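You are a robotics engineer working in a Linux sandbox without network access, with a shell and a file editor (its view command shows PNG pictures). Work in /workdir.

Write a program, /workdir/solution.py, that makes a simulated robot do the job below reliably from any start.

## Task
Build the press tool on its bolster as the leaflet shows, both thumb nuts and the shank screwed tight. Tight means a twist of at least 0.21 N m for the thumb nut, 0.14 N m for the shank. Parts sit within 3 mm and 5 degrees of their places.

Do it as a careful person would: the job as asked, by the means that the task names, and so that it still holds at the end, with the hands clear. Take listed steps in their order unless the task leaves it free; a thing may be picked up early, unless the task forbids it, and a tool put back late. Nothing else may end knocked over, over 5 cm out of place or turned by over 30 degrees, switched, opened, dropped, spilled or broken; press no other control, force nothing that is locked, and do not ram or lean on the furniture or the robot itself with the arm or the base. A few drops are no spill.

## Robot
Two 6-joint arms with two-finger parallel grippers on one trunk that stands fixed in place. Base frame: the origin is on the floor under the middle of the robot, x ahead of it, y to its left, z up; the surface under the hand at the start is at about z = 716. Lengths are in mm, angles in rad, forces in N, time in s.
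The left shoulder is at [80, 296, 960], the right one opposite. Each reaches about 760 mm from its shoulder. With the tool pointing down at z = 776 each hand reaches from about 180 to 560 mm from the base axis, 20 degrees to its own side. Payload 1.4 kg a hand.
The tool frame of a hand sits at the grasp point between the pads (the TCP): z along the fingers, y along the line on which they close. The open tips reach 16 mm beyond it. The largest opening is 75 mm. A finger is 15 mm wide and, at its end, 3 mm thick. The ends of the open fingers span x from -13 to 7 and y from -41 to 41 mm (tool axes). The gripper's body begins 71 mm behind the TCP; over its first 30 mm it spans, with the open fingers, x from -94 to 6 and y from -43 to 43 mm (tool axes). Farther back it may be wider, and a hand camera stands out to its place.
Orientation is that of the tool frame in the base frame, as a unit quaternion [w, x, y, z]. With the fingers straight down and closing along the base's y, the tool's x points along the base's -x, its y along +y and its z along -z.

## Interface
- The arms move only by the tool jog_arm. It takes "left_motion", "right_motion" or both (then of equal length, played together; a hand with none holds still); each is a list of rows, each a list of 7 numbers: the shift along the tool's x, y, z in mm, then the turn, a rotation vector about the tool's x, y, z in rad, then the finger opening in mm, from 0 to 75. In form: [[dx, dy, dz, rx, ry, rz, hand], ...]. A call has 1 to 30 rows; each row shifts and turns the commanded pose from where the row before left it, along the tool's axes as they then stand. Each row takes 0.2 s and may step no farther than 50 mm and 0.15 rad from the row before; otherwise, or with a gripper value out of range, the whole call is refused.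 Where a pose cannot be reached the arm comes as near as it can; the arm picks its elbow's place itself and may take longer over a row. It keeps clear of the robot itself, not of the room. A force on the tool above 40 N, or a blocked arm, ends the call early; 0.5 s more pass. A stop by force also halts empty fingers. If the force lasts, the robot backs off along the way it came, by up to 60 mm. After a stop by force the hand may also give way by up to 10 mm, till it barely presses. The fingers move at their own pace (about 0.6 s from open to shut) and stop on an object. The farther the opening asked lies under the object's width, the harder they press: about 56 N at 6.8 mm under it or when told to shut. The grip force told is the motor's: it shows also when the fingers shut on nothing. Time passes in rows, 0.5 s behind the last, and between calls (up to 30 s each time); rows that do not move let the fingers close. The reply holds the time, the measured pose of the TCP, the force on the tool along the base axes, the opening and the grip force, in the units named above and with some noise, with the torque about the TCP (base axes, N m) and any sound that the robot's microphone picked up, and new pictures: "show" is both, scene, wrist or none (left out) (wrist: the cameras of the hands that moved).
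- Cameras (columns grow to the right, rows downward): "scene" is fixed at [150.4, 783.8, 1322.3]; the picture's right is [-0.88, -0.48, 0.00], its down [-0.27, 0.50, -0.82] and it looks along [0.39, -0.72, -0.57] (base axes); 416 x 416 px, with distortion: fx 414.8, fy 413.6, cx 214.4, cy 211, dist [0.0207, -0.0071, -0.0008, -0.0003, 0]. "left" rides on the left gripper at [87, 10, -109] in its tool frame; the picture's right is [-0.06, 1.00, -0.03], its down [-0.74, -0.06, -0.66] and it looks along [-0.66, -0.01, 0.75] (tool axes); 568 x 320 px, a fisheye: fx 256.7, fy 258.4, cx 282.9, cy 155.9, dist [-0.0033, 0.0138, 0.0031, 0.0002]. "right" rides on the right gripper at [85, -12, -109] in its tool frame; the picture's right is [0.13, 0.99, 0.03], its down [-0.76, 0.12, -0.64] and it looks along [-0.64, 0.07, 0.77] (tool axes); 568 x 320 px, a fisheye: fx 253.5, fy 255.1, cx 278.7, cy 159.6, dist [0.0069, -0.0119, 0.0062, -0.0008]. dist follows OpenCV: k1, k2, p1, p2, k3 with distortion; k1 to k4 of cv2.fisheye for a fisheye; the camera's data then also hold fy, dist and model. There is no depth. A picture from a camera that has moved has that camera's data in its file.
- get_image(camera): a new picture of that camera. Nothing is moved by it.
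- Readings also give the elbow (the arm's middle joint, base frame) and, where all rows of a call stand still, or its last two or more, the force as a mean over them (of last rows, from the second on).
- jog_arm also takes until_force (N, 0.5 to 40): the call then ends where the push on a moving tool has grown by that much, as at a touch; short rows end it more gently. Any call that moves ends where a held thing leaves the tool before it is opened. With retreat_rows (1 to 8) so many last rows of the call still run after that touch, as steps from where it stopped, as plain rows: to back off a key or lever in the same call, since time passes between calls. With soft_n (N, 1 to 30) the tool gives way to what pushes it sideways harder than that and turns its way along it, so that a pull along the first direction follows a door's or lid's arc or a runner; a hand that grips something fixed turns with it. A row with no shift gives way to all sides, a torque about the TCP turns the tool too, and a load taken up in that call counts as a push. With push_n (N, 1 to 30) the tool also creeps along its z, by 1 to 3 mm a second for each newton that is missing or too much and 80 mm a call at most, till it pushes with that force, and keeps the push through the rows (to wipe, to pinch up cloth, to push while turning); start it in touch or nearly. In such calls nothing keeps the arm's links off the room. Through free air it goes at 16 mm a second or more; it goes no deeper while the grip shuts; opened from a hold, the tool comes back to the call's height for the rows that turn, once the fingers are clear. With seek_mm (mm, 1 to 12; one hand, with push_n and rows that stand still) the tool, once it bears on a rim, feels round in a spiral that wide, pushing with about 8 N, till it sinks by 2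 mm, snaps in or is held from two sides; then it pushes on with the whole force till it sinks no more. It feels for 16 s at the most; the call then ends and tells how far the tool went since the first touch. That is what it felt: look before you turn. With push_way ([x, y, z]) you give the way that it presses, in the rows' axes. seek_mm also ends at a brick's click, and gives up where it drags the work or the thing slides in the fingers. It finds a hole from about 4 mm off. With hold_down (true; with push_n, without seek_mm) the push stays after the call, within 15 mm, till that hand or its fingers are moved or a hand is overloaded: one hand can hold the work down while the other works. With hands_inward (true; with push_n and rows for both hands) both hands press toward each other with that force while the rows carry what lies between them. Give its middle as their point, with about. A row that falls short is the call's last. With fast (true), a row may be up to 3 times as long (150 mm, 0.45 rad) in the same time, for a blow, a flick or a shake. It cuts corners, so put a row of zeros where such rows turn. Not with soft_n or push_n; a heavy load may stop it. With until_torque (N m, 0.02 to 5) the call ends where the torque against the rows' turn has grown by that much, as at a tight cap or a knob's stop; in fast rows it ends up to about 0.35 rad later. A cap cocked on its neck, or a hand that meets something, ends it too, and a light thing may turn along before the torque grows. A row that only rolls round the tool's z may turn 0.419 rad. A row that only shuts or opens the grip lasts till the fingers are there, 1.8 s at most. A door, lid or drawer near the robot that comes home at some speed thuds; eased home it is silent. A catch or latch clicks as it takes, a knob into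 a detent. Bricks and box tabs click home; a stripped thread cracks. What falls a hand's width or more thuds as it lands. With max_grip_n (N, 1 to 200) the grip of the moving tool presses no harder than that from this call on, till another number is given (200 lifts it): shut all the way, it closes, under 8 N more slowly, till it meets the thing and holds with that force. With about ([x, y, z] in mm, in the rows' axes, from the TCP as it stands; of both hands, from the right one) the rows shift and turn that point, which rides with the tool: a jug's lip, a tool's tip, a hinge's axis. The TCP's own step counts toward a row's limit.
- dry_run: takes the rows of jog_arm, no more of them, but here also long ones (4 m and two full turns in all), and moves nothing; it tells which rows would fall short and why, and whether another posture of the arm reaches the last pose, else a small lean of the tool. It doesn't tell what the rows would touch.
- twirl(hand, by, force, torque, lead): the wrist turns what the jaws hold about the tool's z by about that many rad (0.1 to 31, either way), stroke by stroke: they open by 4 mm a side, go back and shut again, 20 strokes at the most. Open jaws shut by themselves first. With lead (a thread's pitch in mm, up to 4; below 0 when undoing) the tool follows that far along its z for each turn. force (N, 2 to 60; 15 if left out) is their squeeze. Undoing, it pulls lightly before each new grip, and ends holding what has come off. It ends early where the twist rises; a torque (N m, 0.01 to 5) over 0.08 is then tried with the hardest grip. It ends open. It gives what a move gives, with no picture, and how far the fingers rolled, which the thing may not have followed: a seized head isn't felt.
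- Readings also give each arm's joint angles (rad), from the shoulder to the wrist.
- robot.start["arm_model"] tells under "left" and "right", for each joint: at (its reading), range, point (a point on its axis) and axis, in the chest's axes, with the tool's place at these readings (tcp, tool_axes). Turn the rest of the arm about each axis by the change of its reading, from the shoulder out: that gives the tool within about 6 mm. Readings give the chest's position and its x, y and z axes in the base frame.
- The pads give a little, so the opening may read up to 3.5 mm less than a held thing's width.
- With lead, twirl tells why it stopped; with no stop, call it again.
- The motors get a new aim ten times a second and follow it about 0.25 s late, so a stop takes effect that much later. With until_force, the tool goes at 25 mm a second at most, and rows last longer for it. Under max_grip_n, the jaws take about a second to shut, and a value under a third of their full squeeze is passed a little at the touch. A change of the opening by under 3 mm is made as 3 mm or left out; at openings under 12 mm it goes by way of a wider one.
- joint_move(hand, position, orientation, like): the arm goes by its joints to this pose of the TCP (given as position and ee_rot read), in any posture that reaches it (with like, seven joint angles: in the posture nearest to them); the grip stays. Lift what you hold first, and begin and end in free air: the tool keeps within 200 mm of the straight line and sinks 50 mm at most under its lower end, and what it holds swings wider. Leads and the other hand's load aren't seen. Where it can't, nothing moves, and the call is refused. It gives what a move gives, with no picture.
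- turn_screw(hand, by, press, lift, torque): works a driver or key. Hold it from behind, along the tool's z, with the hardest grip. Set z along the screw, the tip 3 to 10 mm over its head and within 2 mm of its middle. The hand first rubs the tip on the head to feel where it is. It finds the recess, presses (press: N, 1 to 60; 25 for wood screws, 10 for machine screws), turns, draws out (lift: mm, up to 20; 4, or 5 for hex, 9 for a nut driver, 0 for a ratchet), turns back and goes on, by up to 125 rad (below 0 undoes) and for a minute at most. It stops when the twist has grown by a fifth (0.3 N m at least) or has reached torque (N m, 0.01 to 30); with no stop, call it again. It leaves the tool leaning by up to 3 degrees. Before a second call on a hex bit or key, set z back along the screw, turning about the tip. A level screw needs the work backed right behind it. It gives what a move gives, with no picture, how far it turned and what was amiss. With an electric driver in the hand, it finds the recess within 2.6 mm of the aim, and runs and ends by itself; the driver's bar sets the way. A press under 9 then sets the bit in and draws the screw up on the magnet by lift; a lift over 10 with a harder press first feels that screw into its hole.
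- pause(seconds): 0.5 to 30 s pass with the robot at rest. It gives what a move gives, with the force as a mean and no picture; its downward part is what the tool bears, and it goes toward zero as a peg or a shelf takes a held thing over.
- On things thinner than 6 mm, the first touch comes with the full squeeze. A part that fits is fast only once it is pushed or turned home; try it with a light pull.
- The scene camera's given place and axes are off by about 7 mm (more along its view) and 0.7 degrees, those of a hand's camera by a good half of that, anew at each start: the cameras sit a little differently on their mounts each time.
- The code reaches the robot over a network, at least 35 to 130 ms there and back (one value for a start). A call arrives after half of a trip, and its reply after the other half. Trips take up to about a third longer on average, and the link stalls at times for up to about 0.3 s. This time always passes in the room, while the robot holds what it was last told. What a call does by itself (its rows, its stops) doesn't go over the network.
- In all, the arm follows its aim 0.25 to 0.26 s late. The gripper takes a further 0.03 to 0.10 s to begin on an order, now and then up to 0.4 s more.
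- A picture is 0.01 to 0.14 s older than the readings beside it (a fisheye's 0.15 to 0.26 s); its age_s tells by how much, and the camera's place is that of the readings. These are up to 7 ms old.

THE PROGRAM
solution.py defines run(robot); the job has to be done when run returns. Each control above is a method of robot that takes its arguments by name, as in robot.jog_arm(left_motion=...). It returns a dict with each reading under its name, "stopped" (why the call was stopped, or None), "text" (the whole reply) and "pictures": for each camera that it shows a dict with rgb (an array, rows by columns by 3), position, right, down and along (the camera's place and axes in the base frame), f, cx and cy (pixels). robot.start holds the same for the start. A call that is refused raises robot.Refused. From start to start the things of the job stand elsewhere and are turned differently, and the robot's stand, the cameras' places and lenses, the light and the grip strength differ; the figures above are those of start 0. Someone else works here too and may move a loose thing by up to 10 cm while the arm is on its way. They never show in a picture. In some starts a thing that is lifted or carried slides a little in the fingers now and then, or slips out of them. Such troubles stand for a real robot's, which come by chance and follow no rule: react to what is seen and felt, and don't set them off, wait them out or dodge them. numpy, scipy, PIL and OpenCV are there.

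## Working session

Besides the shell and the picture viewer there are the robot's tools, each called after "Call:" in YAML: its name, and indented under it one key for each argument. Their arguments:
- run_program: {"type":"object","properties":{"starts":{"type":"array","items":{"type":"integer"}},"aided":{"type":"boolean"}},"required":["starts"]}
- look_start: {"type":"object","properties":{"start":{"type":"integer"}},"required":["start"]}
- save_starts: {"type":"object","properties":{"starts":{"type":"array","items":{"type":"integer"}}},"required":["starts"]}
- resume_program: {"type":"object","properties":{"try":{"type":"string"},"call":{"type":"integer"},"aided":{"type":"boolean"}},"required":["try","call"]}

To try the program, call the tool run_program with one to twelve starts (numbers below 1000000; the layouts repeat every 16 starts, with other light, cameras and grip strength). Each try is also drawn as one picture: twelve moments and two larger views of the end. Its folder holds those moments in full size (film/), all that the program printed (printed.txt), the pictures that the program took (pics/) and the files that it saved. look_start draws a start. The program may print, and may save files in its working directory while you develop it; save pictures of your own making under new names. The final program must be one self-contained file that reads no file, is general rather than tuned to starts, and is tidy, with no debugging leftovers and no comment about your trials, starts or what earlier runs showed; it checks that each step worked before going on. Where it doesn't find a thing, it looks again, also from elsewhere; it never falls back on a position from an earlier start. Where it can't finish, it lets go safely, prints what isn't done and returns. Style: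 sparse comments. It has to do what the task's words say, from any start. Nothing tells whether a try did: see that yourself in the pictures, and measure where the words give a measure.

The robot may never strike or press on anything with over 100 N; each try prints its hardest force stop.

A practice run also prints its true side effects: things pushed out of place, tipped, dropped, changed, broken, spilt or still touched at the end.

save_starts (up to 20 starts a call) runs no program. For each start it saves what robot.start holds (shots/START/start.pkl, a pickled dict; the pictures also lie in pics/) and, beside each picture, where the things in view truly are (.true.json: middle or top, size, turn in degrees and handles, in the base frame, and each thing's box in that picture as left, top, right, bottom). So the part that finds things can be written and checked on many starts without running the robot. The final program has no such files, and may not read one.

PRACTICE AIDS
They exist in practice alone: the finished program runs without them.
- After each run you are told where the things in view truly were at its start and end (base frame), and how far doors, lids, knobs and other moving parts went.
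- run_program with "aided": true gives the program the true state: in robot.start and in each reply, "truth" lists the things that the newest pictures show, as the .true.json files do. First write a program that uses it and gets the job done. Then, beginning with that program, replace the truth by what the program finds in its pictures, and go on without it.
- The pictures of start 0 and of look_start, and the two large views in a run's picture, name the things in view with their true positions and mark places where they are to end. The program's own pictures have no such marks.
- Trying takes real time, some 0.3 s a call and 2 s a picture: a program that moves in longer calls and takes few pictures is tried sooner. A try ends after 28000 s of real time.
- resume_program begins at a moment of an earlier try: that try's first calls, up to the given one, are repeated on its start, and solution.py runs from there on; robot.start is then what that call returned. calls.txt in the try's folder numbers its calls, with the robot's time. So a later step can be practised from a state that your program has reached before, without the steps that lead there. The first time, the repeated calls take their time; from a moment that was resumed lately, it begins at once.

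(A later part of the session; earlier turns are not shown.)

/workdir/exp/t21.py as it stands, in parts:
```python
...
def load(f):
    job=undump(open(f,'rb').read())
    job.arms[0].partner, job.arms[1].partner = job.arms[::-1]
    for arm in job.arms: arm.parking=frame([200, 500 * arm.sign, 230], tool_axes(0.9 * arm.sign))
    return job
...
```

```bash
cd /workdir && ./lg 026_start9 | grep -vE "trim|reach" | head -60; ls runs/026_start9; cat src/z_dev.py
```

```text
[929 0] PLAN thumb nut -38 [324.6 232.3 7.6]
[929 0] way 3.30 [(array([325., 232., 0]), np.int64(0), 24, np.float64(0.39)), (array([444., -60., 112]), np.int64(0), 24, np.float64(0.92))]
[929 0] route 20.00 18.18
[931 1467] route 0.00 27.00
[934 1470] look 9 [-1 -0.5 -0.1 0.9 -0.3 -1.7]
[934 1470] align 6 [-0.7 0.5 0.2 -1.2 -0.4 -0.8] 0.81
[934 1470] confirm [0.4 -0.5 0] 0.75 0.55
[940 1479] GRIP thumb nut -0.87 [-0.7 0.5 -0.1]
[941 1479] look 6 [-0.1 0.4 0.2 -0.1 -0.1 0.6]
[941 1479] align 6 [-0.7 -0.1 0.1 -0.6 0.1 -2.4] 0.82
[941 1479] track [0 0] 0 [-0.2 -0.1 0 0.1 0 0] 0.69
[941 1479] way 2.92 [(array([325., 233., 0]), np.int64(0), 24, np.float64(0.0)), (array([444., -60., 112]), np.int64(0), 24, np.float64(0.92))]
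[942 1481] route 20.00 27.00
[945 1486] look 15 [-0.1 -1 0.1 -0.4 -0.5 -2.1]
[945 1486] align 5 [-0.9 -0.4 0.5 0.2 -2.1 -1.3] 0.76
[945 1486] lookout 1.65 1.00 [327.5 -119.8 177.8] [-116.9 -181.7 78.9]
[945 1486] route 0.00 26.77
[948 1492] look 11 [-0.3 -0.3 0.1 -0.1 0.5 0.4]
[948 1492] align 5 [-0.8 -0.4 -0.1 2.6 -1.8 -1.9] 0.80
[949 1492] look 15 [-0.4 -0.7 -0.3 0.6 1.3 -2.5]
[949 1492] align 5 [-0.8 -0.5 0.3 0.3 -2.2 -0.9] 0.71
[950 1492] look 10 [-0.2 -0.4 0.1 0.1 0.6 0.5]
[950 1492] align 5 [-0.8 -0.4 -0.1 2.6 -1.8 -1.9] 0.79
[950 1492] align 18 [0.4 -0.1 0 -0.3 -4.9 -2.7] 0.74
[950 1492] align 18 [0 -0.2 0.3 1.4 -2.5 -2] 0.73
[950 1492] base [-0.1 -0.2 0.1 -0.6 1.2 -6.7] 0.87
[950 1492] align 1 [-0.1 0.2 0.2 -0.2 1 -0.3] 0.92
[950 1492] align 1 [-0.1 -0.2 0.1 -0.5 0.1 0.5] 0.84
[950 1492] track [0 0] 0 [-0.1 -0.1 -0.2 -0.1 -18.7 0] 0.75
[950 1492] SIGHT [-1.8 -5.4 17.1] [-17.4 -2 1.2]
[953 1495] look 17 [0.3 -0.1 -0.2 -0.7 0.9 1]
[953 1495] align 5 [-1 -0.6 0.2 -0.7 -3.8 0.4] 0.77
[954 1495] look 11 [-0.3 -0.4 0.2 0 0.7 0.2]
[954 1495] align 5 [-0.9 -0.6 0 2.1 -1.8 -0.2] 0.82
[954 1495] align 18 [0.5 -0.2 0 -0.9 -5 -0.5] 0.74
[954 1495] align 18 [0 -0.2 0.3 1.4 -3.1 0.1] 0.76
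[954 1495] base [0 -0.1 0.1 -0.2 0.8 -4.7] 0.87
[954 1495] align 1 [-0.2 0.2 0.3 0.1 0.8 -0.2] 0.93
[954 1495] align 1 [0 -0.2 0 -0.5 0.1 0.6] 0.84
[954 1495] track [0 0] 0 [-0.1 -0.1 0 -0.1 -11.8 0] 0.79
[954 1495] SIGHT [1.4 0.3 9.2] [-8.6 -2.3 5]
[958 1501] look 13 [0.2 0.5 -0.3 1.7 1.1 2.4]
[958 1501] align 5 [-1.1 -0.3 0.1 -1.9 -5.3 1.9] 0.75
[959 1501] look 10 [-0.3 -0.4 0.2 0 0.6 0.4]
[959 1501] align 5 [-1 -0.4 -0.1 1.4 -2.7 0.9] 0.80
[959 1501] align 18 [0.5 0 0.2 -1 -7.1 1] 0.79
[959 1501] align 18 [0.1 -0.2 0.3 1.5 -4.9 0.5] 0.74
[959 1501] base [-0.1 0 0.1 0.7 0.3 -2.8] 0.87
[959 1501] align 1 [-0.1 0.1 0.2 0.6 0.4 0.1] 0.91
[959 1501] align 1 [-0.1 -0.2 0 -0.5 0.1 0.7] 0.85
[959 1501] track [0 0] 0 [0.3 -0.1 -0.3 -0.2 -22.9 0] 0.69
[959 1501] SIGHT [0.1 -0.3 0] [-21.2 -1.1 2.3]
[959 1501] PECK thumb nut 0 [0 0] [-0.1 -0.7 -4.3] [0.1 -0.3] -4.32
[960 1503] lower 0.00 [-0.1 0.1 0.1] [-19.4 0.5 4.6] [-7.1 8.3 -0.9]
[961 1505] lower 6.00 [-0.2 -1 -0.2] [-18.2 2.1 2.9] [-2.2 4.1 5.9]
[965 1508] look 16 [0 -0.2 -0.9 0.7 1.8 2.2]
[965 1508] align 5 [-0.7 -0.4 0.1 -2 -3.1 2.6] 0.85
[966 1508] look 10 [-0.2 -0.4 0.1 0.1 0.6 0.7]
[966 1508] align 5 [-0.9 -0.5 -0.2 1 -1.8 2] 0.83
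[966 1508] align 18 [0.2 0 0.1 -1.1 -4 1.7] 0.82
0929_state_thumb_nut.pkl
0934_confirm.pkl
0941_grip.pkl
0950_sight.pkl
0954_sight.pkl
0959_sight.pkl
0966_seen.pkl
0971_seen.pkl
calls.txt
film
film.png
log.txt
pics
printed.txt
replies.pkl
solution.py
# ---------------------------------------------------------------- development only
import pickle, sys, types, io, base64, zlib, time, traceback
np.set_printoptions(precision=1, suppress=True, linewidth=200)
DEV = types.SimpleNamespace(calls=0, time=0.0, log=None, replies=[], pics=0)


def note(*a):
    if DEV.log is None:
        DEV.log = open('log.txt', 'w')
    print(f'[{DEV.calls} {DEV.time:.0f}]', *(f'{x:.2f}' if isinstance(x, (float, np.floating)) else x for x in a), file=DEV.log, flush=True)


class Spy:
    def __init__(self, robot):
        self._r, self.start, self.Refused = robot, robot.start, robot.Refused

    def __getattr__(self, name):
        def call(**k):
            DEV.calls += 1
            o = getattr(self._r, name)(**k)
            DEV.time = o.get('time', DEV.time)
            DEV.last = o if 'left_position' in o else DEV.last
            DEV.replies.append((DEV.calls, name, k, {a: b for a, b in o.items() if a != 'pictures'}))
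            odd = [l for l in o['text'].splitlines() if not l.startswith(('time:', 'left_', 'right_', 'chest', 'left joints allow', 'right joints allow'))]
            if name != 'get_image' and (odd or o.get('stopped')):
                note('!!', name, o.get('stopped'), odd)
            return o
        return call


class Dumper(pickle.Pickler):
    def persistent_id(self, obj):
        if isinstance(obj, Spy):
            return 'robot'
        if isinstance(obj, type) and globals().get(obj.__name__) is obj and obj.__module__ == Solid.__module__:
            return obj.__name__

    def reducer_override(self, obj):
        if isinstance(obj, View):
            d = {k: v for k, v in obj.__dict__.items() if k not in ('open_pixels', 'colours', 'grain', 'rgb')}
            white = obj.arm.white if hasattr(obj, 'arm') else 1
            d['_png'] = cv2.imencode('.png', (obj.rgb * white).round().clip(0, 255).astype(np.uint8))[1].tobytes(), white
            return object.__new__, (type(obj),), d
        return NotImplemented


def _view_state(self, d):
    png, white = d.pop('_png', (None, None))
    self.__dict__.update(d)
    if png is not None:
        self.rgb = (cv2.imdecode(np.frombuffer(png, np.uint8), 1) / white).astype(np.float32)


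View.__setstate__ = _view_state


def dump(name, obj):
    with open(f'{DEV.calls:04d}_{name.replace(" ", "_")}.pkl', 'wb') as f:
        Dumper(f, 4).dump(obj)


def undump(data, robot=None):
    u = pickle.Unpickler(io.BytesIO(data))
    u.persistent_load = lambda k: robot if k == 'robot' else globals()[k]
    return u.load()


def felt(arm):
    return np.array(DEV.last[arm.side + '_ft_force']), np.array(DEV.last[arm.side + '_torque']) * 1e3


final_run = globals().get('run')


def run(robot):
    robot, t = Spy(robot), time.time()
    DEV.last = robot.start
    try:
        (globals().get('experiment') or final_run)(robot)
    except Exception:
        note(traceback.format_exc())
        print("EXC", traceback.format_exc().splitlines()[-1])
    finally:
        note('END wall', time.time() - t)
        pickle.dump(DEV.replies, open('replies.pkl', 'wb'))
```

View /workdir/runs/026_start9/film.png

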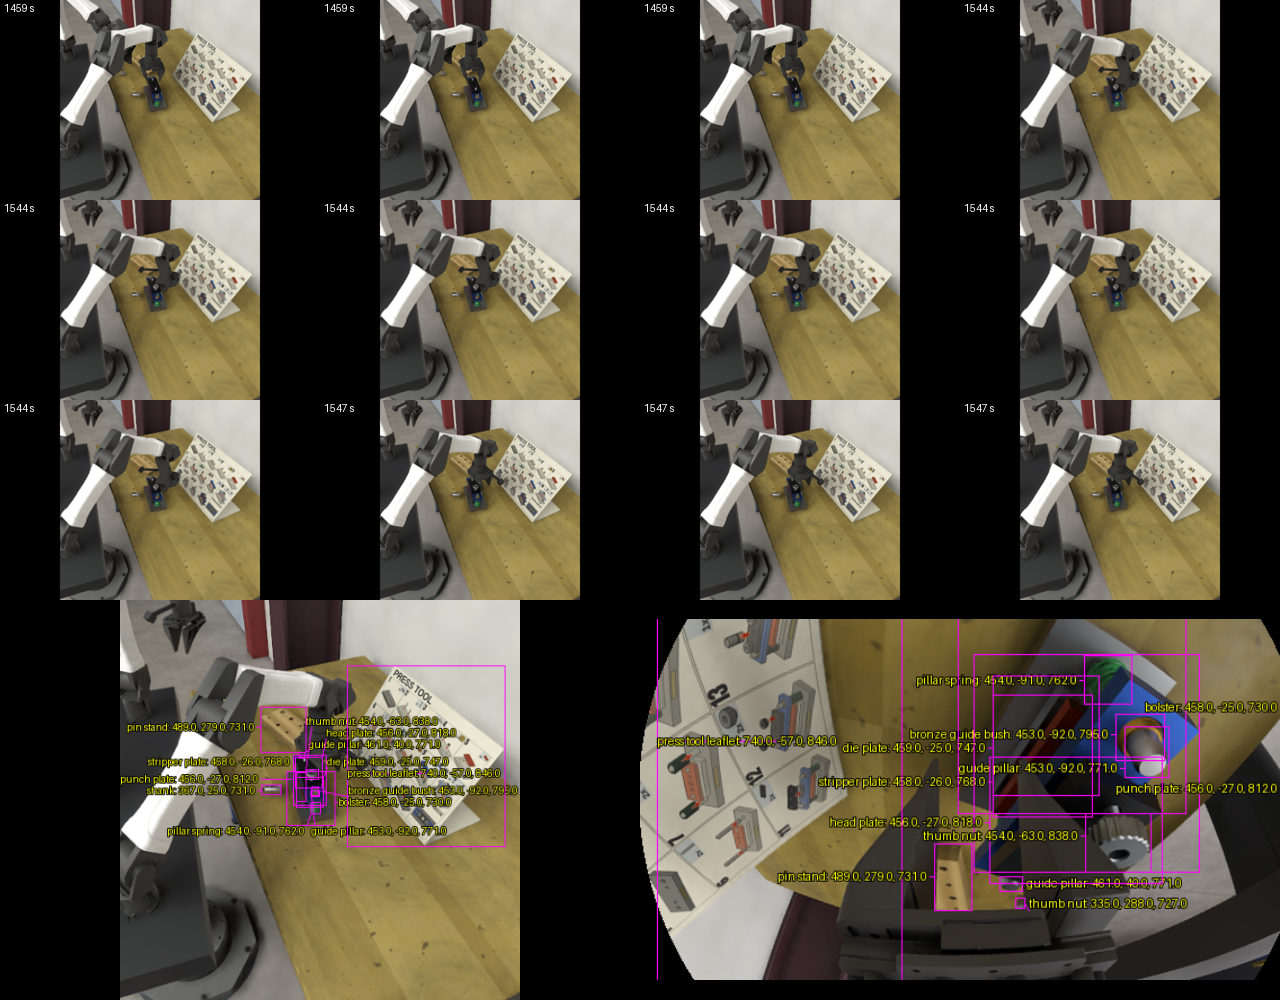

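```bash
cd /workdir && ./lg 026_start9 | sed -n '/SEEN/,$p' | cut -c1-220 | head -70; python - <<'E'
import pickle,numpy as np
np.set_printoptions(precision=2,suppress=True,linewidth=200)
R=pickle.load(open('/workdir/runs/026_start9/replies.pkl','rb'))
for n,name,k,o in R[-4:]:
    print(n,name,{a:b for a,b in k.items() if 'motion' not in a},o['time'])
    for a,b in k.items():
        if 'motion' in a: print(np.array(b))
    print(o['left_position'],o['left_joint angles'],o['left_finger_gap'],o['text'][-300:])
E
```

```text
[966 1508] SEEN thumb nut 0.00 0.00 68.82 8.81 0.54 [0 0 0.1] 0.90
[966 1508] SWEEP 12 right 0.21
[966 1508] route 0.00 27.00
[968 1515] route 0.00 27.00
[971 1518] look 16 [0.5 -0.1 0.1 1.8 1.9 0.2]
[971 1518] align 5 [-0.7 -1 0.5 1.8 -0.2 5.2] 0.84
[971 1518] align 18 [0 0 0.2 0.5 0.3 2.3] 0.80
[971 1518] base [0 -0.1 0 -0.1 -0.1 -1.4] 0.94
[971 1518] align 1 [0 0 0 -0.1 -0.1 0] 0.94
[971 1518] SEEN thumb nut 7.27 6.50 45.44 22.96 0.67 [-0.1 0.2 6.7] 0.74
[971 1518] reach 0 [-1.2 -0.6 -2.3] [0.3 -0.4 0] 0.88
[972 1520] reach 0 [1.1 1.3 0] [0.1 -0.2 0] 0.64
[973 1524] STROKE 6.70 [0.3 -0.6 -4.9 17.9 3.2 62.7] 0.09 26.30 10.50
[974 1526] !! jog_arm None ["right hand out of reach, approached as far as the arm can: row 1 (row 1: the arm can't take that pose from this posture; short by 0.0 mm and 0.07 rad)"]
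[974 1526] reach 0 [-11.1 -5.4 -0.5] [-5.5 0.2 20.6] 21.69
[975 1527] !! jog_arm None ['right hand out of reach, approached as far as the arm can: row 6 (row 6: joint 6 at its end (1 is at the shoulder); short by 2.0 mm and 0.052 rad)']
[976 1528] !! jog_arm None ['right hand out of reach, approached as far as the arm can: row 2 (row 2: joint 6 at its end (1 is at the shoulder); short by 20.0 mm and 0.035 rad)']
[976 1528] trim [0 -12 24 -120 -72 -120] left [12 -18 -5 -154 0 -808]
[976 1528] reach 1 [-6 -10.7 14.8] [0.3 5.7 -17.8] 20.49
[977 1529] !! jog_arm None ['right hand out of reach, approached as far as the arm can: row 1 (row 1: joint 6 at its end (1 is at the shoulder); short by 7.0 mm and 0.122 rad)']
[978 1531] trim [19 -36 0 120 -45 120] left [18 -64 97 36 -46 121]
[978 1531] reach 2 [-9.2 -13 20.1] [-1.9 3.3 -18.3] 21.84
[980 1534] trim [17 -67 38 120 -53 120] left [18 -56 124 43 -51 120]
[980 1534] reach 3 [-10.1 -13.2 20.9] [-4.3 1.4 -18.2] 22.20
[981 1544] STROKE 6.70 [24.7 -127.6 47.5 156.1 -76.6 59.6] 0.05 0.00 16.00
[982 1547] Traceback (most recent call last):
 File "solution.py", line 1950, in run
 (globals().get('experiment') or final_run)(robot)
 ~~~~~~~~~~~~~~~~~~~~~~~~~~~~~~~~~~~~~~~~~~^^^^^^^
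 File "solution.py", line 1972, in experiment
 job.build()
 ~~~~~~~~~^^
 File "solution.py", line 1862, in build
 self.install(step, x)
 ~~~~~~~~~~~~^^^^^^^^^
 File "solution.py", line 1852, in install
 Screwing(bench, self.arms, part, goal, step.thread).run()
 ~~~~~~~~~~~~~~~~~~~~~~~~~~~~~~~~~~~~~~~~~~~~~~~~~~~~~~~^^
 File "solution.py", line 1732, in run
 twists.append(self.stroke(3.0 * (self.height > self.thread.length - 1 and len(twists) % 4 < 2)))
 ~~~~~~~~~~~^^^^^^^^^^^^^^^^^^^^^^^^^^^^^^^^^^^^^^^^^^^^^^^^^^^^^^^^^^^^^^^^^^^^^^
 File "solution.py", line 1754, in stroke
 raise Lost(self.part)
<run_path>.Lost: the thumb nut is not where it was

[982 1547] END wall 212.10
979 jog_arm {} 1532.3
[[ -1.72   0.41 -24.39  -0.     0.03   0.01  38.67]
 [ -1.79  -0.93 -24.52  -0.     0.03   0.01  38.67]]
[206.2, 505.1, 952.3] [-0.942, 0.063, 0.0, 1.866, 1.176, 1.573, -0.044] 38.6 .9
right_finger_force: 2.5
right_joint angles: [0.531, 0.827, 0.0, 1.19, 1.155, 1.689, 2.039]
right_elbow: [244.9, -192.0, 1139.1]
right joints allow a turn about the tool's z of: [0.0, -1.571]
chest position: [-0.1, -0.0, 960.1]
chest axes: [[1.0, 0.0, 0.0001], [0.0, 1.0, 0.0], [-0.0001, 0.0, 1.0]]
980 jog_arm {} 1534.1
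[[ -0.38  -3.15  30.87   0.04  -0.04  -0.01  38.67]
 [ -0.09  -3.84  30.79   0.04  -0.04  -0.01  38.67]
 [  0.64  -4.38  12.58   0.02  -0.02  -0.01  38.67]
 [  0.     0.     0.     0.     0.     0.    38.67]
 [  0.     0.     0.     0.     0.     0.    38.67]
 [ -0.9    1.44 -15.49  -0.02   0.02   0.01  38.67]]
[206.2, 505.1, 952.3] [-0.942, 0.063, 0.0, 1.866, 1.176, 1.573, -0.044] 38.6 2
right_finger_force: 4.8
right_joint angles: [0.531, 0.885, 0.0, 1.108, 1.225, 1.691, 2.039]
right_elbow: [253.1, -185.9, 1127.0]
right joints allow a turn about the tool's z of: [0.0, -1.396]
chest position: [-0.3, -0.0, 960.1]
chest axes: [[1.0, 0.0, 0.0003], [0.0, 1.0, 0.0], [-0.0003, 0.0, 1.0]]
981 jog_arm {'fast': True, 'max_grip_n': 12} 1543.7
[[  0.     0.     0.     0.     0.     0.     0.  ]
 [  5.65 -11.5   -5.17  -0.02   0.04  -0.33   0.  ]
 [  4.49  -9.06  -4.69  -0.04   0.03  -0.33   0.  ]
 [  2.58  -7.07  -4.1   -0.04   0.02  -0.33   0.  ]
 [  0.08  -5.77  -3.46  -0.05   0.    -0.33   0.  ]
 [ -2.77  -5.33  -2.84  -0.04  -0.01  -0.33   0.  ]
 [ -5.67  -5.82  -2.3   -0.04  -0.03  -0.33   0.  ]
 [ -8.31  -7.23  -1.9   -0.03  -0.04  -0.33   0.  ]
 [-10.41  -9.43  -1.69  -0.01  -0.04  -0.33   0.  ]
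 [-11.73 -12.22  -1.67  -0.    -0.05  -0.34   0.  ]
 [-12.11 -15.32  -1.86   0.01  -0.04  -0.34   0.  ]
 [ 10.32  -1.66  -2.84   0.07   0.03   0.3    0.  ]
 [  3.74  -2.19  -0.9    0.06   0.     0.27   0.  ]
 [  0.18   0.42  -0.1    0.06   0.     0.26   0.  ]
 [  0.2    0.4   -0.08   0.06   0.     0.26   0.  ]
 [  0.21   0.37  -0.05   0.06   0.     0.26   0.  ]
 [  5.55  -0.13   1.18   0.06   0.03   0.25   0.  ]
 [  6.36  -0.42  18.24   0.07   0.03   0.25   0.  ]
 [  0.25   0.37   0.02   0.06   0.     0.26   0.  ]
 [  0.26   0.34   0.04   0.06   0.     0.26   0.  ]
 [  0.25   0.3    0.05   0.06   0.     0.26   0.  ]]
[206.2, 505.1, 952.3] [-0.942, 0.063, 0.0, 1.866, 1.176, 1.573, -0.044] 38.6 p: 0.0
right_finger_force: 16.0
right_joint angles: [0.517, 0.88, 0.0, 1.213, 0.885, 1.845, 1.318]
right_elbow: [254.1, -189.8, 1128.0]
right joints allow a turn about the tool's z of: [0.524, -3.491]
chest position: [-0.0, -0.0, 960.1]
chest axes: [[1.0, 0.0, 0.0], [0.0, 1.0, 0.0], [0.0, 0.0, 1.0]]
982 jog_arm {'fast': True} 1546.8
[[  0.     0.     0.     0.     0.     0.    38.67]
 [  6.35   0.58 -21.31  -0.1    0.01  -0.29  38.67]
 [ -3.92   6.13   0.54  -0.08  -0.02  -0.25  38.67]
 [ -0.71  -0.35   0.08  -0.06  -0.    -0.26  38.67]
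 [ -0.68  -0.36   0.11  -0.06  -0.    -0.26  38.67]
 [ -0.65  -0.35   0.14  -0.06  -0.    -0.26  38.67]
 [  1.9   -0.51   4.27  -0.06   0.02  -0.26  38.67]
 [  7.83   0.34  15.88  -0.07   0.04  -0.25  38.67]
 [ -0.56  -0.31   0.24  -0.06  -0.    -0.26  38.67]
 [ -0.53  -0.28   0.25  -0.06  -0.    -0.26  38.67]
 [ -0.53  -0.23   0.27  -0.06  -0.    -0.26  38.67]
 [ -0.56  -0.17   0.27  -0.06  -0.    -0.26  38.67]]
[206.2, 505.1, 952.3] [-0.942, 0.063, 0.0, 1.866, 1.176, 1.573, -0.044] 38.6  38.6
right_finger_force: 0.0
right_joint angles: [0.559, 0.897, 0.0, 1.164, 0.848, 1.414, -1.415]
right_elbow: [252.1, -180.0, 1124.9]
right joints allow a turn about the tool's z of: [3.665, -0.524]
chest position: [-0.0, -0.0, 960.1]
chest axes: [[1.0, 0.0, 0.0], [0.0, 1.0, 0.0], [0.0, 0.0, 1.0]]
```

```bash
cd /workdir && python - <<'E'
import pickle,numpy as np
np.set_printoptions(precision=2,suppress=True,linewidth=200)
R=pickle.load(open('/workdir/runs/026_start9/replies.pkl','rb'))
for n,name,k,o in R:
  if n in (972,973,974,975):
    print(n,name,{a:b for a,b in k.items() if 'motion' not in a},o['time'])
    for a,b in k.items():
        if 'motion' in a and n>972: print(np.array(b))
    print(o['right_position'],o['right_joint angles'],o['right_finger_gap'],[l for l in o['text'].splitlines() if 'reach' in l])
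E
cat src/c_model.py | sed -n 1,153p
```

```text
972 jog_arm {} 1520.5
[453.6, -56.0, 856.4] [0.569, 0.761, 0.0, 1.248, 1.061, 1.351, -1.471] 38.9 []
973 jog_arm {'fast': True, 'max_grip_n': 12} 1524.3
[[  0.     0.     0.     0.     0.     0.     0.  ]
 [ -0.98  -2.72 -20.23   0.1    0.     0.28   0.  ]
 [  2.1   -0.11  -0.52   0.06   0.     0.26   0.  ]
 [  0.28   0.55  -0.13   0.06   0.     0.26   0.  ]
 [  0.29   0.49  -0.11   0.06   0.     0.26   0.  ]
 [  0.28   0.43  -0.08   0.06   0.     0.26   0.  ]
 [  0.24   0.38  -0.05   0.06   0.     0.26   0.  ]
 [  4.93  -0.04   1.41   0.06   0.03   0.25   0.  ]
 [  5.96  -0.3   16.61   0.07   0.03   0.25   0.  ]
 [  0.14   0.46   0.04   0.05  -0.     0.26   0.  ]
 [  0.15   0.5    0.05   0.05  -0.     0.26   0.  ]
 [  0.17   0.51   0.05   0.05  -0.     0.26   0.  ]]
[450.3, -54.0, 855.8] [0.541, 0.752, 0.0, 1.265, 1.023, 1.765, 1.316] 26.3 []
974 jog_arm {'fast': True} 1525.7
[[  0.     0.     0.     0.     0.     0.    38.67]
 [ -1.35   8.24 -26.3   -0.14   0.    -0.27  38.67]
 [  1.74   0.67  -0.4   -0.06  -0.    -0.26  38.67]
 [  1.55   1.42  -0.34  -0.06  -0.    -0.26  38.67]
 [ -0.59  -0.41   0.1   -0.06  -0.    -0.26  38.67]
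 [ -0.59  -0.37   0.13  -0.06  -0.    -0.26  38.67]
 [  2.26  -0.53   3.83  -0.06   0.02  -0.26  38.67]
 [  7.48   0.34  14.67  -0.07   0.04  -0.25  38.67]
 [ -0.64  -0.36   0.24  -0.05  -0.    -0.26  38.67]
 [ -0.64  -0.38   0.26  -0.05  -0.    -0.26  38.67]
 [ -0.63  -0.38   0.26  -0.05  -0.    -0.26  38.67]
 [ -0.62  -0.37   0.26  -0.05  -0.    -0.26  38.67]]
[450.1, -53.0, 857.0] [0.543, 0.75, 0.0, 1.262, 1.03, 1.765, 1.351] 38.1 ["right hand out of reach, approached as far as the arm can: row 1 (row 1: the arm can't take that pose from this posture; short by 0.0 mm and 0.07 rad)"]
975 jog_arm {} 1527.4
[[ 2.44  4.69 -2.4   0.01  0.01  0.13 38.67]
 [ 2.32  4.34 -2.34  0.01  0.01  0.13 38.67]
 [ 2.16  4.   -2.28  0.01  0.01  0.13 38.67]
 [ 1.96  3.68 -2.2   0.01  0.01  0.13 38.67]
 [ 1.71  3.38 -2.11  0.01  0.01  0.13 38.67]
 [ 1.43  3.12 -2.02  0.02  0.01  0.13 38.67]
 [ 1.11  2.89 -1.93  0.02  0.01  0.13 38.67]
 [ 0.76  2.71 -1.83  0.02  0.    0.13 38.67]
 [ 0.39  2.57 -1.73  0.02  0.    0.13 38.67]
 [-0.01  2.47 -1.63  0.02 -0.    0.13 38.67]
 [-0.41  2.43 -1.53  0.02 -0.    0.13 38.67]
 [-0.82  2.43 -1.43  0.02 -0.01  0.13 38.67]
 [-1.23  2.49 -1.34  0.02 -0.01  0.13 38.67]
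 [-1.63  2.61 -1.25  0.01 -0.01  0.13 38.67]
 [-2.02  2.77 -1.17  0.01 -0.01  0.13 38.67]
 [-2.39  2.98 -1.1   0.01 -0.01  0.13 38.67]
 [-2.73  3.24 -1.03  0.01 -0.01  0.13 38.67]
 [-3.04  3.54 -0.98  0.01 -0.01  0.13 38.67]
 [-3.31  3.89 -0.93  0.01 -0.02  0.13 38.67]
 [-3.54  4.26 -0.9   0.   -0.02  0.13 38.67]
 [-3.72  4.67 -0.88  0.   -0.02  0.13 38.67]]
[456.9, -43.3, 851.6] [0.539, 0.75, 0.0, 1.292, 1.068, 1.707, 2.023] 38.4 ['right hand out of reach, approached as far as the arm can: row 6 (row 6: joint 6 at its end (1 is at the shoulder); short by 2.0 mm and 0.052 rad)']
# ---------------------------------------------------------------- the arm's model

JOINTS = [0, 1, 3, 4, 5, 6]
MIDWAY = np.array([0, 0.5, 1.5, 1.1, 1.57, 0])
FRICTION = np.array([7, 28, 17, 13, 14, 14]) * 1e-3  # how far a joint trails its command
STIFFNESS = np.array([80, 80, 80, 10, 10, 10]) * 1e3  # N mm / rad
BENCH_HEIGHT = 720.0
TIP = 15.5
WRIST = np.array([-44, 0, -166.3])
SHOULDER_OFFSET, UPPER_ARM, FOREARM, WRIST_LINK, STRAIGHT_ELBOW = 20.0, 264.0, 252.2, 74.0, 0.24

# Rows: joint offset, give under weight, give under drive, gear error, slack, base pose, flange pose, stretch.
ERROR_MEAN = 1e-3 * np.array([[0, 10, 0, 0, 0, 0], [0, 0, 1, 6.9, 3.2, 0], [-0.4, -1.9, -0.8, -1.1, -1.1, -1.1],
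                              [0, 12, 7, 4, 3.5, -2], [2.2, 0, 0, 2.3, 2, 2.1], [0, 0, -3e3, 0, -17, 0],
                              [0, 0, 0, 1.4, -2.9, 0], [-7, 0, 0, 0, 0, 0]])
ERROR_SPREAD = 1e-3 * np.array([[25, 20, 20, 50, 35, 50], [0.1, 1.5, 2.5, 3, 2.5, 0.1], [0.3] * 6, [3, 8, 8, 6, 5, 2],
                                [0.6] * 6, [10e3, 8e3, 12e3, 10, 10, 1], [3e3, 3e3, 5e3, 8, 8, 8], [16, 2, 2, 3, 4, 2]])

# A finger's outline as its camera sees it, with y counted from the pad.
FINGER_OUTLINE = np.array([[-40.8, 0, -34.3], [-8.3, 0, 14.5], [4.8, 0, 15.1], [7.3, 1.85, 12.0],
                           [7.3, 6.6, -14.8], [6.9, 19.2, -44.0], [8.5, 22.8, -57.3]])
FINGER = [[(x, y, TIP) for x in (-8.5, 6) for y in (0, 2.5)] + [(x, y, -15) for x in (-28, 7) for y in (0, 7)],
          [(x, y, -15) for x in (-28, 7) for y in (0, 7)]
          + [(7, 20, -44), (-48, 14, -44), *corners((-62, 8), (0, 23), (-58, -71))],
          corners((-94, -60), (0, 12), (-58, -71))]
HAND_BALLS = np.array([[-44, 0, -150], [-60, 0, -95], [-20, 0, -70], [-5, 0, -15], [30, 0, -120], [85, 0, -120]])
BALL_RADII = np.array([45] * 24 + [45, 50, 45, 28, 25, 28])
FINGERS = {side: [Solid(np.array(points) * [1, side, 1]) for points in FINGER] for side in (1, -1)}


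def camera_pose(picture):
    return frame(picture["position"], rot(rotvec(np.array([picture[k] for k in ("right", "down", "along")]).T)))


class ArmModel:
    """Where the tool is read to be, and where it truly is, for given motor angles."""

    def __init__(self, side, start):
        given = start["arm_model"][side]
        chest = np.array(start["chest position"]) - BENCH_HEIGHT * Z
        self.side = side
        self.zero = np.array(given["at"])[JOINTS]
        self.limits = np.array(given["range"])[JOINTS].T
        self.pivots = np.array(given["point"])[JOINTS] + chest
        self.axes = unit(np.array(given["axis"])[JOINTS])
        self.home = frame(given["tcp"] + chest, rot(rotvec(np.array(given["tool_axes"]).T)))
        self.mount = inv(self.home) @ frame(-BENCH_HEIGHT * Z) @ camera_pose(start["pictures"][side])
        self.base = self.pivots[0] * [1, 1, 0]
        self.error = ERROR_MEAN.copy()
        self.error_cov = np.diag(ERROR_SPREAD.ravel() ** 2)
        self.bias = np.zeros(6)
        self.white = np.ones(3)
        eye = self.mount[:3, 3]
        self.housing = [Solid(corners((-94, 10), (-43, 43), (-66, -101))),
                        Solid(corners((-90, -10), (-34, 34), (-101, -200)))]
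        self.camera = [Solid(corners((-14, 14), (-14, 14), (-28, 0))).at(self.mount),
                       Solid(corners((-12, eye[0] + 8), (eye[1] - 8, eye[1] + 8), (eye[2] - 22, eye[2] - 3)))]

    def chain(self, q):
        """The tool's pose as read, its Jacobian and the joints' places."""
        R, t = np.eye(3), np.zeros(3)
        axes, pivots = np.empty((2, 6, 3))
        for i, (axis, pivot, angle) in enumerate(zip(self.axes, self.pivots, q - self.zero)):
            axes[i], pivots[i] = R @ axis, R @ pivot + t
            R = R @ rot(axis * angle)
            t = pivots[i] - R @ pivot
        T = frame(t, R) @ self.home
        return T, np.vstack([cross(axes, T[:3, 3] - pivots).T, axes.T]), pivots

    def weight(self, q):
        """The torque that the arm's own weight puts on each joint, in N m."""
        T, J, pivots = self.chain(q)
        centres = np.vstack([(pivots[1:4] + pivots[2:5]) / 2, pivots[5] + 30 * T[:3, 2]])
        borne = np.array([1.5, 1.0, 0.5, 1.1]) * (np.array([1, 2, 3, 5]) >= np.arange(6)[:, None])
        levers = borne @ centres - borne.sum(1)[:, None] * pivots
        return 9.81e-3 * (cross(levers, -Z) * J[3:].T).sum(1)

    def error_terms(self, q, lead):
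        weight = self.weight(q)
        slack = np.tanh((weight - 1e-3 * STIFFNESS * lead) / 0.12)
        return np.array([np.ones(6), weight, lead / FRICTION, q - MIDWAY, slack])

    def true_pose(self, q, lead=0.0, slopes=False):
        """The tool's true pose; lead is how far the joints' commands are ahead of them."""
        terms = self.error_terms(q, lead)
        T, J, pivots = self.chain(q + (self.error[:5] * terms).sum(0))
        base, flange, stretch = self.error[5:]
        by_stretch = np.kron(np.eye(6, 3), (T[:3, 3] - self.base - 300 * X)[:2])
        T = nudged(T, base[:3] + by_stretch[:3] @ stretch, base[3:], pivots[0]) @ frame(flange[:3], rot(flange[3:]))
        if not slopes:
            return nudged(T, self.bias[:3], self.bias[3:])
        by_base = np.eye(6)
        by_base[:3, 3:] = cross(np.eye(3), T[:3, 3] - pivots[0]).T
        return T, np.hstack([*(J * term for term in terms), by_base, np.kron(np.eye(2), T[:3, :3]), by_stretch])

    def postures(self, T):
        """Rough joint angles for any number of tool poses, in closed form."""
        T = nudged(np.eye(4), -self.error[5, :3], -self.error[5, 3:], self.pivots[0]) @ T
        wrist = T[..., :3, :3] @ (WRIST - self.error[6, :3]) + T[..., :3, 3] - self.base
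        out, way = unit(wrist * [1, 1, 0]), self.axes[0, 2]
        across = np.einsum("...i,...ij->j...", cross(Z, out), T[..., :3, :3])
        pitch = np.arctan2((out * T[..., :3, 2]).sum(-1), T[..., 2, 2]) % (2 * np.pi)
        span = (wrist[..., 2] - self.pivots[1, 2] + 1j * (norm(wrist[..., :2]) - SHOULDER_OFFSET)
                - WRIST_LINK * np.exp(1j * pitch))
        bend = np.arccos(((abs(span) ** 2 - UPPER_ARM ** 2 - FOREARM ** 2) / (2 * UPPER_ARM * FOREARM)).clip(-1, 1))
        shoulder, elbow = np.angle(span / (UPPER_ARM + FOREARM * np.exp(1j * bend))), bend + STRAIGHT_ELBOW
        return np.stack([way * np.arctan2(out[..., 1], out[..., 0]), shoulder, elbow, pitch - shoulder - elbow,
                         np.arccos(way * across[2].clip(-1, 1)), way * np.arctan2(*across[:2])], -1) - self.error[0]

    def solve(self, T, lead=0.0):
        """Motor angles that truly put the tool at T."""
        q, scale = self.postures(T), np.array([1, 1, 1, 250, 250, 250])
        for _ in range(15):
            q[2] = max(q[2], STRAIGHT_ELBOW + 0.1)
            miss, J = offset(self.true_pose(q, lead), T) * scale, self.chain(q)[1] * scale[:, None]
            if norm(miss) < 0.05:
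                return q
            q += solve(J.T @ J + 4 * np.eye(6), J.T @ miss).clip(-0.3, 0.3)
        raise Trouble(f"the {self.side} arm cannot reach that far")

    def leeway(self, q):
        """How far the nearest joint is from its limit, or the elbow from nearly straight."""
        return np.minimum(np.minimum(q - self.limits[0], self.limits[1] - q).min(-1), q[..., 2] - STRAIGHT_ELBOW - 0.22)

    def hand(self, gap):
        return [solid.at(frame(side * gap / 2 * Y)) for side in (1, -1) for solid in FINGERS[side]] + self.housing

    def balls(self, q):
        """Centres of balls that cover the arm and its hand."""
        T, _, pivots = self.chain(q)
        return np.vstack([*np.linspace(pivots[1:5], pivots[2:6], 6), carry(T, HAND_BALLS)])

    def fit_mount(self, pictures):
        """Corrects the camera's place and colour cast by the fingers in (picture, opening) pairs."""
        def outline(gap, x):
            ends = [(FINGER_OUTLINE + (gap + 0.6 + x[6]) / 2 * Y) * [1, side, 1] for side in (1, -1)]
            lines = [segment(a, b, 2.2) for e in ends for a, b in list(zip(e, e[1:]))[0 if gap > 30 else 2:]]
            points, tangents = (np.vstack(column) for column in zip(*lines))
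            return carry(nudged(np.eye(4), x[:3], x[3:6], self.mount[:3, 3]), points), tangents

        views = [(View(picture, self.mount), gap) for picture, gap in pictures]
        x, _, share = fit_outlines(
            lambda x: [(view, *outline(gap, x), lambda y, gap=gap: outline(gap, y)[0]) for view, gap in views],
            [4, 3, 4, 0.005, 0.005, 0.005, 0.3], (14, 10, 7, 5, 3, 2, 2, 1.5))
        if share > 0.55:
            self.mount = inv(nudged(np.eye(4), x[:3], x[3:6], self.mount[:3, 3])) @ self.mount
        face = corners([7], (-12, -9, 9, 12), (-40, -45, -50))
        grey = np.median([view.sample(view.pixels(face + np.sign(face) * gap / 2 * Y)[None])
                          for view, gap in ((View(p, self.mount), gap) for p, gap in pictures)], (1, 2)).sum(0)
        self.white = grey / grey.mean()
        return share > 0.55
```

```bash
cd /workdir && grep -h "!!" runs/02[0-5]_*/log.txt | grep -v again | cut -c1-200 | sort | uniq -c | sort -rn | head; cat src/h_plan.py
```

```text
      1 [978 1536] !! jog_arm None ['heard: thud']
      1 [469 783] !! coarse 0.41 [ 0. -4.  0.]
      1 [462 774] !! coarse 0.58 [ 0. -4.  0.]
      1 [460 772] !! coarse 0.56 [ 0. -4.  0.]
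      1 [409 713] !! coarse 0.00 [0. 0. 0.]
      1 [307 505] !! coarse 0.00 [0. 0. 0.]
      1 [299 492] !! coarse 0.00 [0. 0. 0.]
      1 [201 326] !! coarse 0.00 [0. 0. 0.]
      1 [2 174] !! jog_arm stopped in row 22 (left hand): the force on the tool passed its limit at 44 N (the readings are from after the stop); the commanded pose is now the measured one ['stops so far: 1, t
      1 [194 316] !! coarse 0.00 [0. 0. 0.]
# ---------------------------------------------------------------- planning

PAD = np.array([-1.5, 0, TIP - 7])
TRUNK = Solid(corners((-200, 125), (-380, 380), (-100, 400)))
PITCHES = np.radians(np.arange(-174, 181, 6))
GRASP_AXES = np.array([[tool_axes(turn, pitch) for turn in np.arange(24) * np.pi / 12] for pitch in PITCHES])
FLIP = rot(np.pi * Y)


def clearance(bench, arm, T, gap, part=None, pose=None):
    """How far the hand at T stays from the parts, the leaflet and the trunk.

    The fingers may go down to the bench and onto the given part, which is taken to be at pose.
    """
    near = [p.skin for p in bench.parts if p is not part and norm(p.centre - T[:3, 3]) < 330]
    points = carry(inv(T), np.vstack(near + [-1e3 * Z]))
    own = points[:0] if part is None else carry(inv(T) @ pose, part.shape.skin)
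    room = np.inf
    for k, solid in enumerate(arm.hand(gap) + arm.camera):
        spare = 0 if k in (0, 3) else 3
        close = points if k in (0, 1, 3, 4) else np.vstack([points, own])
        close = close[norm(close - solid.centre) < solid.radius + 30]
        outer = carry(T, solid.points)
        room = min(room, solid.distance(close).min(initial=30) - spare, outer[:, 2].min() - spare if spare else 30,
                   bench.leaflet.distance(outer).min() - 3, TRUNK.distance(outer).min())
    return room


def apart(arm, q, other_q):
    """How far the two arms are from each other at these joint angles."""
    return (norm(arm.balls(q)[:, None] - arm.partner.balls(other_q)) - BALL_RADII - BALL_RADII[:, None]).min()


def raised(arm, q, height):
    """Joint angles with the tool lifted to a height, and drawn in if it has to be."""
    T = arm.true_pose(q)
    inward = unit((arm.base - T[:3, 3]) * [1, 1, 0])
    for back in range(0, 150, 5):
        up = q + arm.postures(nudged(T, max(0, height - T[2, 3]) * Z + back * inward)) - arm.postures(T)
        if up[2] > min(q[2], 0.6) - 0.01:
            break
    return up.clip(arm.limits[0] + 0.04, arm.limits[1] - 0.04)


def route(bench, arm, goal):
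    """The lowest free way to the goal's joint angles: up, across and down."""
    levels = arm.pose[2, 3], arm.true_pose(goal)[2, 3]
    best = -np.inf, None
    for level in max(levels) + np.array([0, 20, 40, 60, 85, 110, 150, 190]):
        ends, room = (raised(arm, arm.q, level), raised(arm, goal, level)), np.inf
        for q in np.linspace(*ends, int(abs((ends[1] - ends[0]) * [30, 20, 20, 12, 12, 8]).max()) + 2):
            T = arm.true_pose(q)
            room = min(room, carry(T, TIP * Z)[2], apart(arm, q, arm.partner.q) - 10,
                       clearance(bench, arm, T, max(arm.gap, arm.opening), arm.held, T @ arm.grasp))
            if arm.held:
                held = arm.held.at(T @ arm.grasp)
                room = min(room, held.skin[:, 2].min(), bench.leaflet.distance(held.skin).min(),
                           *(held.gap_to(p) for p in bench.parts if p is not arm.held))
            if room < best[0]:
                break
        else:
            best = room, level
        if room > 16:
            break
    note("  route", best[1] - max(levels), best[0])
    if best[0] < 3:
        raise Trouble("there is no free way")
    up, down = ([raised(arm, q, z) for z in np.linspace(low, best[1], int((best[1] - low) / 25 + 1.9))]
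                for q, low in zip((arm.q, goal), levels))
    return up[1:] + up[1:][-1:] + down[1:][-1:] + down[::-1]


def lookout(bench, arm, part, work):
    """A tool pose from which an arm sees, from the side, the part that the other holds; work lists that one's postures."""
    worker, hand, foot = arm.partner, arm.partner.pose, part.T[:3, 3]
    solids = [s.at(hand) for s in worker.hand(worker.gap) + worker.camera]
    solids += [s for p in bench.parts if p is not part and norm(p.centre - foot) < 300 for s in p.solids]
    marks = np.vstack([part.skin[part.shape.skin[:, 2] < 15] - down * Z for down in (0, 12)])
    costs, poses = [], []
    for turn, slope in itertools.product(np.linspace(-1.2, 1.2, 17), (0.35, 0.5, 0.7)):
        bearing = heading(foot - arm.base) + turn
        way = rot(bearing * Z) @ rot(slope * Y) @ X
        hidden = np.any([solid.hides(foot - 220 * way, marks) for solid in solids], 0).mean()
        for distance, aside, tilt in itertools.product((175, 200, 230, 270, 330), (-0.7, -0.5, 0.5, 0.7), (0.8, 1.05)):
            R = tool_axes(bearing + aside, tilt - slope)
            poses.append(frame(foot - distance * way - R @ arm.mount[:3, 3], R))
            costs.append(distance / 100 + 4 * hidden - 2.5 * min(abs(way @ hand[:3, 1]), 0.75) + abs(aside) + 0.3 * abs(turn))
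    postures = arm.postures(np.array(poses))
    for k in np.argsort(costs):
        if (arm.leeway(postures[k]) > 0.12 and min(apart(arm, postures[k], q) for q in work) > 35
                and poses[k][2, 3] > 45 and clearance(bench, arm, poses[k], 0) > 20
                and min(apart(arm, q, worker.q) for q in np.linspace(arm.q, postures[k], 8)) > 30):
            note("  lookout", costs[k], min(costs), poses[k][:3, 3], (poses[k] @ arm.mount)[:3, 3] - foot)
            return poses[k]


class Seat:
    """A pose for a part, on the bench or on a body of other parts.

    mouths are the heights above it at which the part has to find an opening;
    from the height slack it slides home by itself; force is the most that it is pushed with;
    stir tells that it has to shove loose plates into line on its way.
    """

    def __init__(self, pose, body=(), mouths=(), slack=0.0, force=4.0, stir=False, cost=0.0):
        self.pose, self.body, self.mouths, self.slack = pose, body, mouths, slack
        self.force, self.stir, self.cost = force, stir, cost

    @property
    def T(self):
        return self.body[0].T @ self.pose if self.body else self.pose


def grasps(shape, T):
    """Tool poses for a part at T, by the hand's pitch against the part and its turn about the part's axis."""
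    bottom, top = shape.rounds[0, 3:] if shape.round else shape.blocks[0, 2:]
    axes = GRASP_AXES if shape.round and abs(T[2, 2]) > 0.8 else GRASP_AXES[:, ::12]
    tips = np.einsum("ptij,kj->ptki", axes, np.array(FINGER[0][:4]) - PAD)
    end = np.where(np.cos(PITCHES) > -0.01, 1, -1)[:, None]
    depth = np.minimum(min(0.42 * (top - bottom), 30), top - bottom - 1.5 + (end[..., None] * tips[..., 2]).min(-1))
    spots = carry(T, (np.where(end > 0, top, bottom) - end * depth)[..., None] * Z)
    spots[..., 2] = np.maximum(spots[..., 2], 1.3 - (tips @ T[2, :3]).min(-1))
    poses = np.tile(np.eye(4), (*axes.shape[:2], 1, 1))
    poses[..., :3, :3] = T[:3, :3] @ axes
    poses[..., :3, 3] = spots - poses[..., :3, :3] @ PAD
    return poses


class Station:
    """What it costs each arm to hold a part at a seat, for each pitch of the hand against the part."""

    def __init__(self, bench, arms, part, seat):
        self.bench, self.arms, self.part, self.seat = bench, arms, part, seat
        self.poses = grasps(part.shape, seat.T)
        tilt = np.arccos(-self.poses[..., 2, 2].clip(-1, 1))
        costs = []
        for arm in arms:
            q = arm.postures(self.poses)
            lifted = arm.postures(frame(max(28, 14 + max(seat.mouths, default=0)) * Z) @ self.poses)
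            leeway = np.minimum(arm.leeway(q), arm.leeway(lifted))
            eyes = (self.poses @ arm.mount)[..., :3, 3]
            mouth = carry(seat.T, (max(seat.mouths, default=0) + 2) * Z)
            blind = np.any([solid.hides(mouth, eyes) for p in seat.body for solid in p.solids], 0)
            cost = (0.5 * tilt + (1 + 2 * bool(seat.mouths)) * tilt ** 2 + 1.5 * blind + 3 * (0.3 - leeway).clip(0) + 1.5 * (1.25 - q[..., 2]).clip(0)
                    + 0.05 * abs(q[..., 5]) + 0.5 * (-self.poses[..., 2, 0]).clip(None, 0) ** 2)
            low = (self.poses[..., 2, :3] @ np.vstack([s.points for s in arm.housing + arm.camera]).T).min(-1)
            costs.append(np.where((leeway > 0.06) & (low + self.poses[..., 2, 3] > 4), cost + seat.cost, np.inf))
        self.by_turn = np.array(costs)
        self.costs = self.by_turn.min(-1)
        self.checked = {}

    def check(self, k, pitch):
        """Settles the cost for one arm and pitch, with the room that the hand has."""
        best, choice = np.inf, None
        for turn in np.argsort(self.by_turn[k, pitch]):
            for spare, lift in itertools.product((16, 9), {0, self.seat.slack}):
                cost = self.by_turn[k, pitch, turn] + 0.3 * (spare < 16) + 0.6 * (lift > 0)
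                if cost < best:
                    up, opening = frame(lift * Z), self.part.shape.width + spare
                    room = min(clearance(self.bench, self.arms[k], up @ self.poses[pitch, turn], gap, self.part,
                                         up @ self.seat.T) for gap in (opening, opening - spare))
                    cost += 0.12 * max(0, 8 - room) + 0.6 * max(0, 3 - room) if room > 1 else np.inf
                    if cost < best:
                        best, choice = cost, (inv(self.seat.T) @ self.poses[pitch, turn], opening, lift)
        self.costs[k, pitch], self.checked[k, pitch] = best, choice


Stop = namedtuple("Stop", "arm seat tool opening lift")


def cheapest_way(stations, sources, limit):
    """The first two stops on the best way from one of the first stations to the last, or None."""
    while True:
        costs = np.array([station.costs.ravel() for station in stations])
        legs = costs[:, None] + costs + 2.0
        total, before, _ = dijkstra(legs.min(-1), indices=range(sources), min_only=True, return_predecessors=True)
        if total[-1] > limit:
            return None
        way = [len(stations) - 1]
        while way[0] >= sources:
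            way.insert(0, before[way[0]])
        uses = [(stations[n], divmod(legs[a, b].argmin(), len(PITCHES))) for a, b in zip(way, way[1:]) for n in (a, b)]
        if all(use in station.checked for station, use in uses):
            note("  way", total[-1], [(s.seat.T[:3, 3].round(), u[0], round(np.degrees(PITCHES[u[1]])), round(s.costs[u], 2)) for s, u in uses])
            return [Stop(station.arms[use[0]], station.seat, *station.checked[use]) for station, use in uses[:2]]
        for station, use in uses:
            if use not in station.checked:
                station.check(*use)


def relays(bench, part):
    """Seats where a part can wait for another grip: free patches of bench, and its hole in the rack."""
    taken = (bench.margin < 45) | (bench.leaflet.distance(CELLS) < 40) | (CELLS[..., 0] < 190)
    for solid in (solid for other in bench.parts if other is not part for solid in other.solids):
        hull = cv2.convexHull(((solid.points - CELLS[0, 0]) / CELL)[:, [1, 0]].round().astype(np.int32))
        taken = cv2.fillConvexPoly(taken.astype(np.uint8), hull, 1) > 0
    free = (ndimage.distance_transform_edt(~taken) * CELL).clip(0, 45)
    shape, seats = part.shape, []
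    for rest in shape.rests[:1 + (shape.round and part.T[2, 2] < 0.8)]:
        on_end = shape.round and rest[2, 2] > 0.8
        wobbly = on_end and shape.height > 3 * shape.rounds[:, 2].min()
        for yaw in np.arange(0, 0.1 if on_end else np.pi * (1 + shape.round), np.pi / 6):
            T = frame(R=rot(yaw * Z)) @ rest
            footprint = np.zeros((71, 71), np.uint8)
            footprint[tuple((carry(T, shape.skin)[:, :2] / CELL + 35).round().astype(int).T)] = 1
            room = cv2.erode(free.astype(np.float32), footprint)
            for y in (-260, -110, 0, 110, 260):
                cell = np.unravel_index(np.argmax(room - 0.15 * norm(CELLS - [330, y, 0]) - 99 * (room < 14)), room.shape)
                if room[cell] >= 14:
                    seats.append(Seat(frame(CELLS[cell]) @ T, cost=0.5 * wobbly + 0.01 * (45 - room[cell])))
    for rack in bench.named("rack") * shape.round:
        for x, y, diameter, floor, top in rack.shape.bores:
            *_, width, _, length = shape.rounds[-1]
            depth = min(length, top - floor)
            seat = Seat(frame([x, y, top - depth]), [rack], [depth])
            if 1 < diameter - width < 3 and all(norm((p.centre - seat.T[:3, 3])[:2]) > 15 for p in bench.parts):
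                seats.append(seat)
    return seats


def plan(bench, arms, part, goal):
    """Where to take the part, and where to put it next, on its way to the goal."""
    station = partial(Station, bench, arms, part)
    poses = [part.T]
    if len(part.solids) == 1 and part.T[2, 2] < 0.8:
        poses.append(part.T @ frame(part.shape.height * Z, FLIP))
    sources = [station(Seat(T)) for T in poses]
    for k, arm in enumerate(arms):
        if arm.held is part:
            use = k, abs(wrap(PITCHES - np.arctan2(-arm.grasp[0, 2], -arm.grasp[2, 2]))).argmin()
            sources = sources[:1]
            sources[0].costs[:] = np.inf
            sources[0].costs[use], sources[0].checked[use] = 0.0, (None, 0, 0)
    last = station(goal)
    stops = (cheapest_way(sources + [last], len(sources), 6.0)
             or cheapest_way(sources + [station(seat) for seat in relays(bench, part)] + [last], len(sources), 40.0))
    if not stops:
        raise Trouble(f"no hand can bring the {part.name} to its place")
    return stops
```

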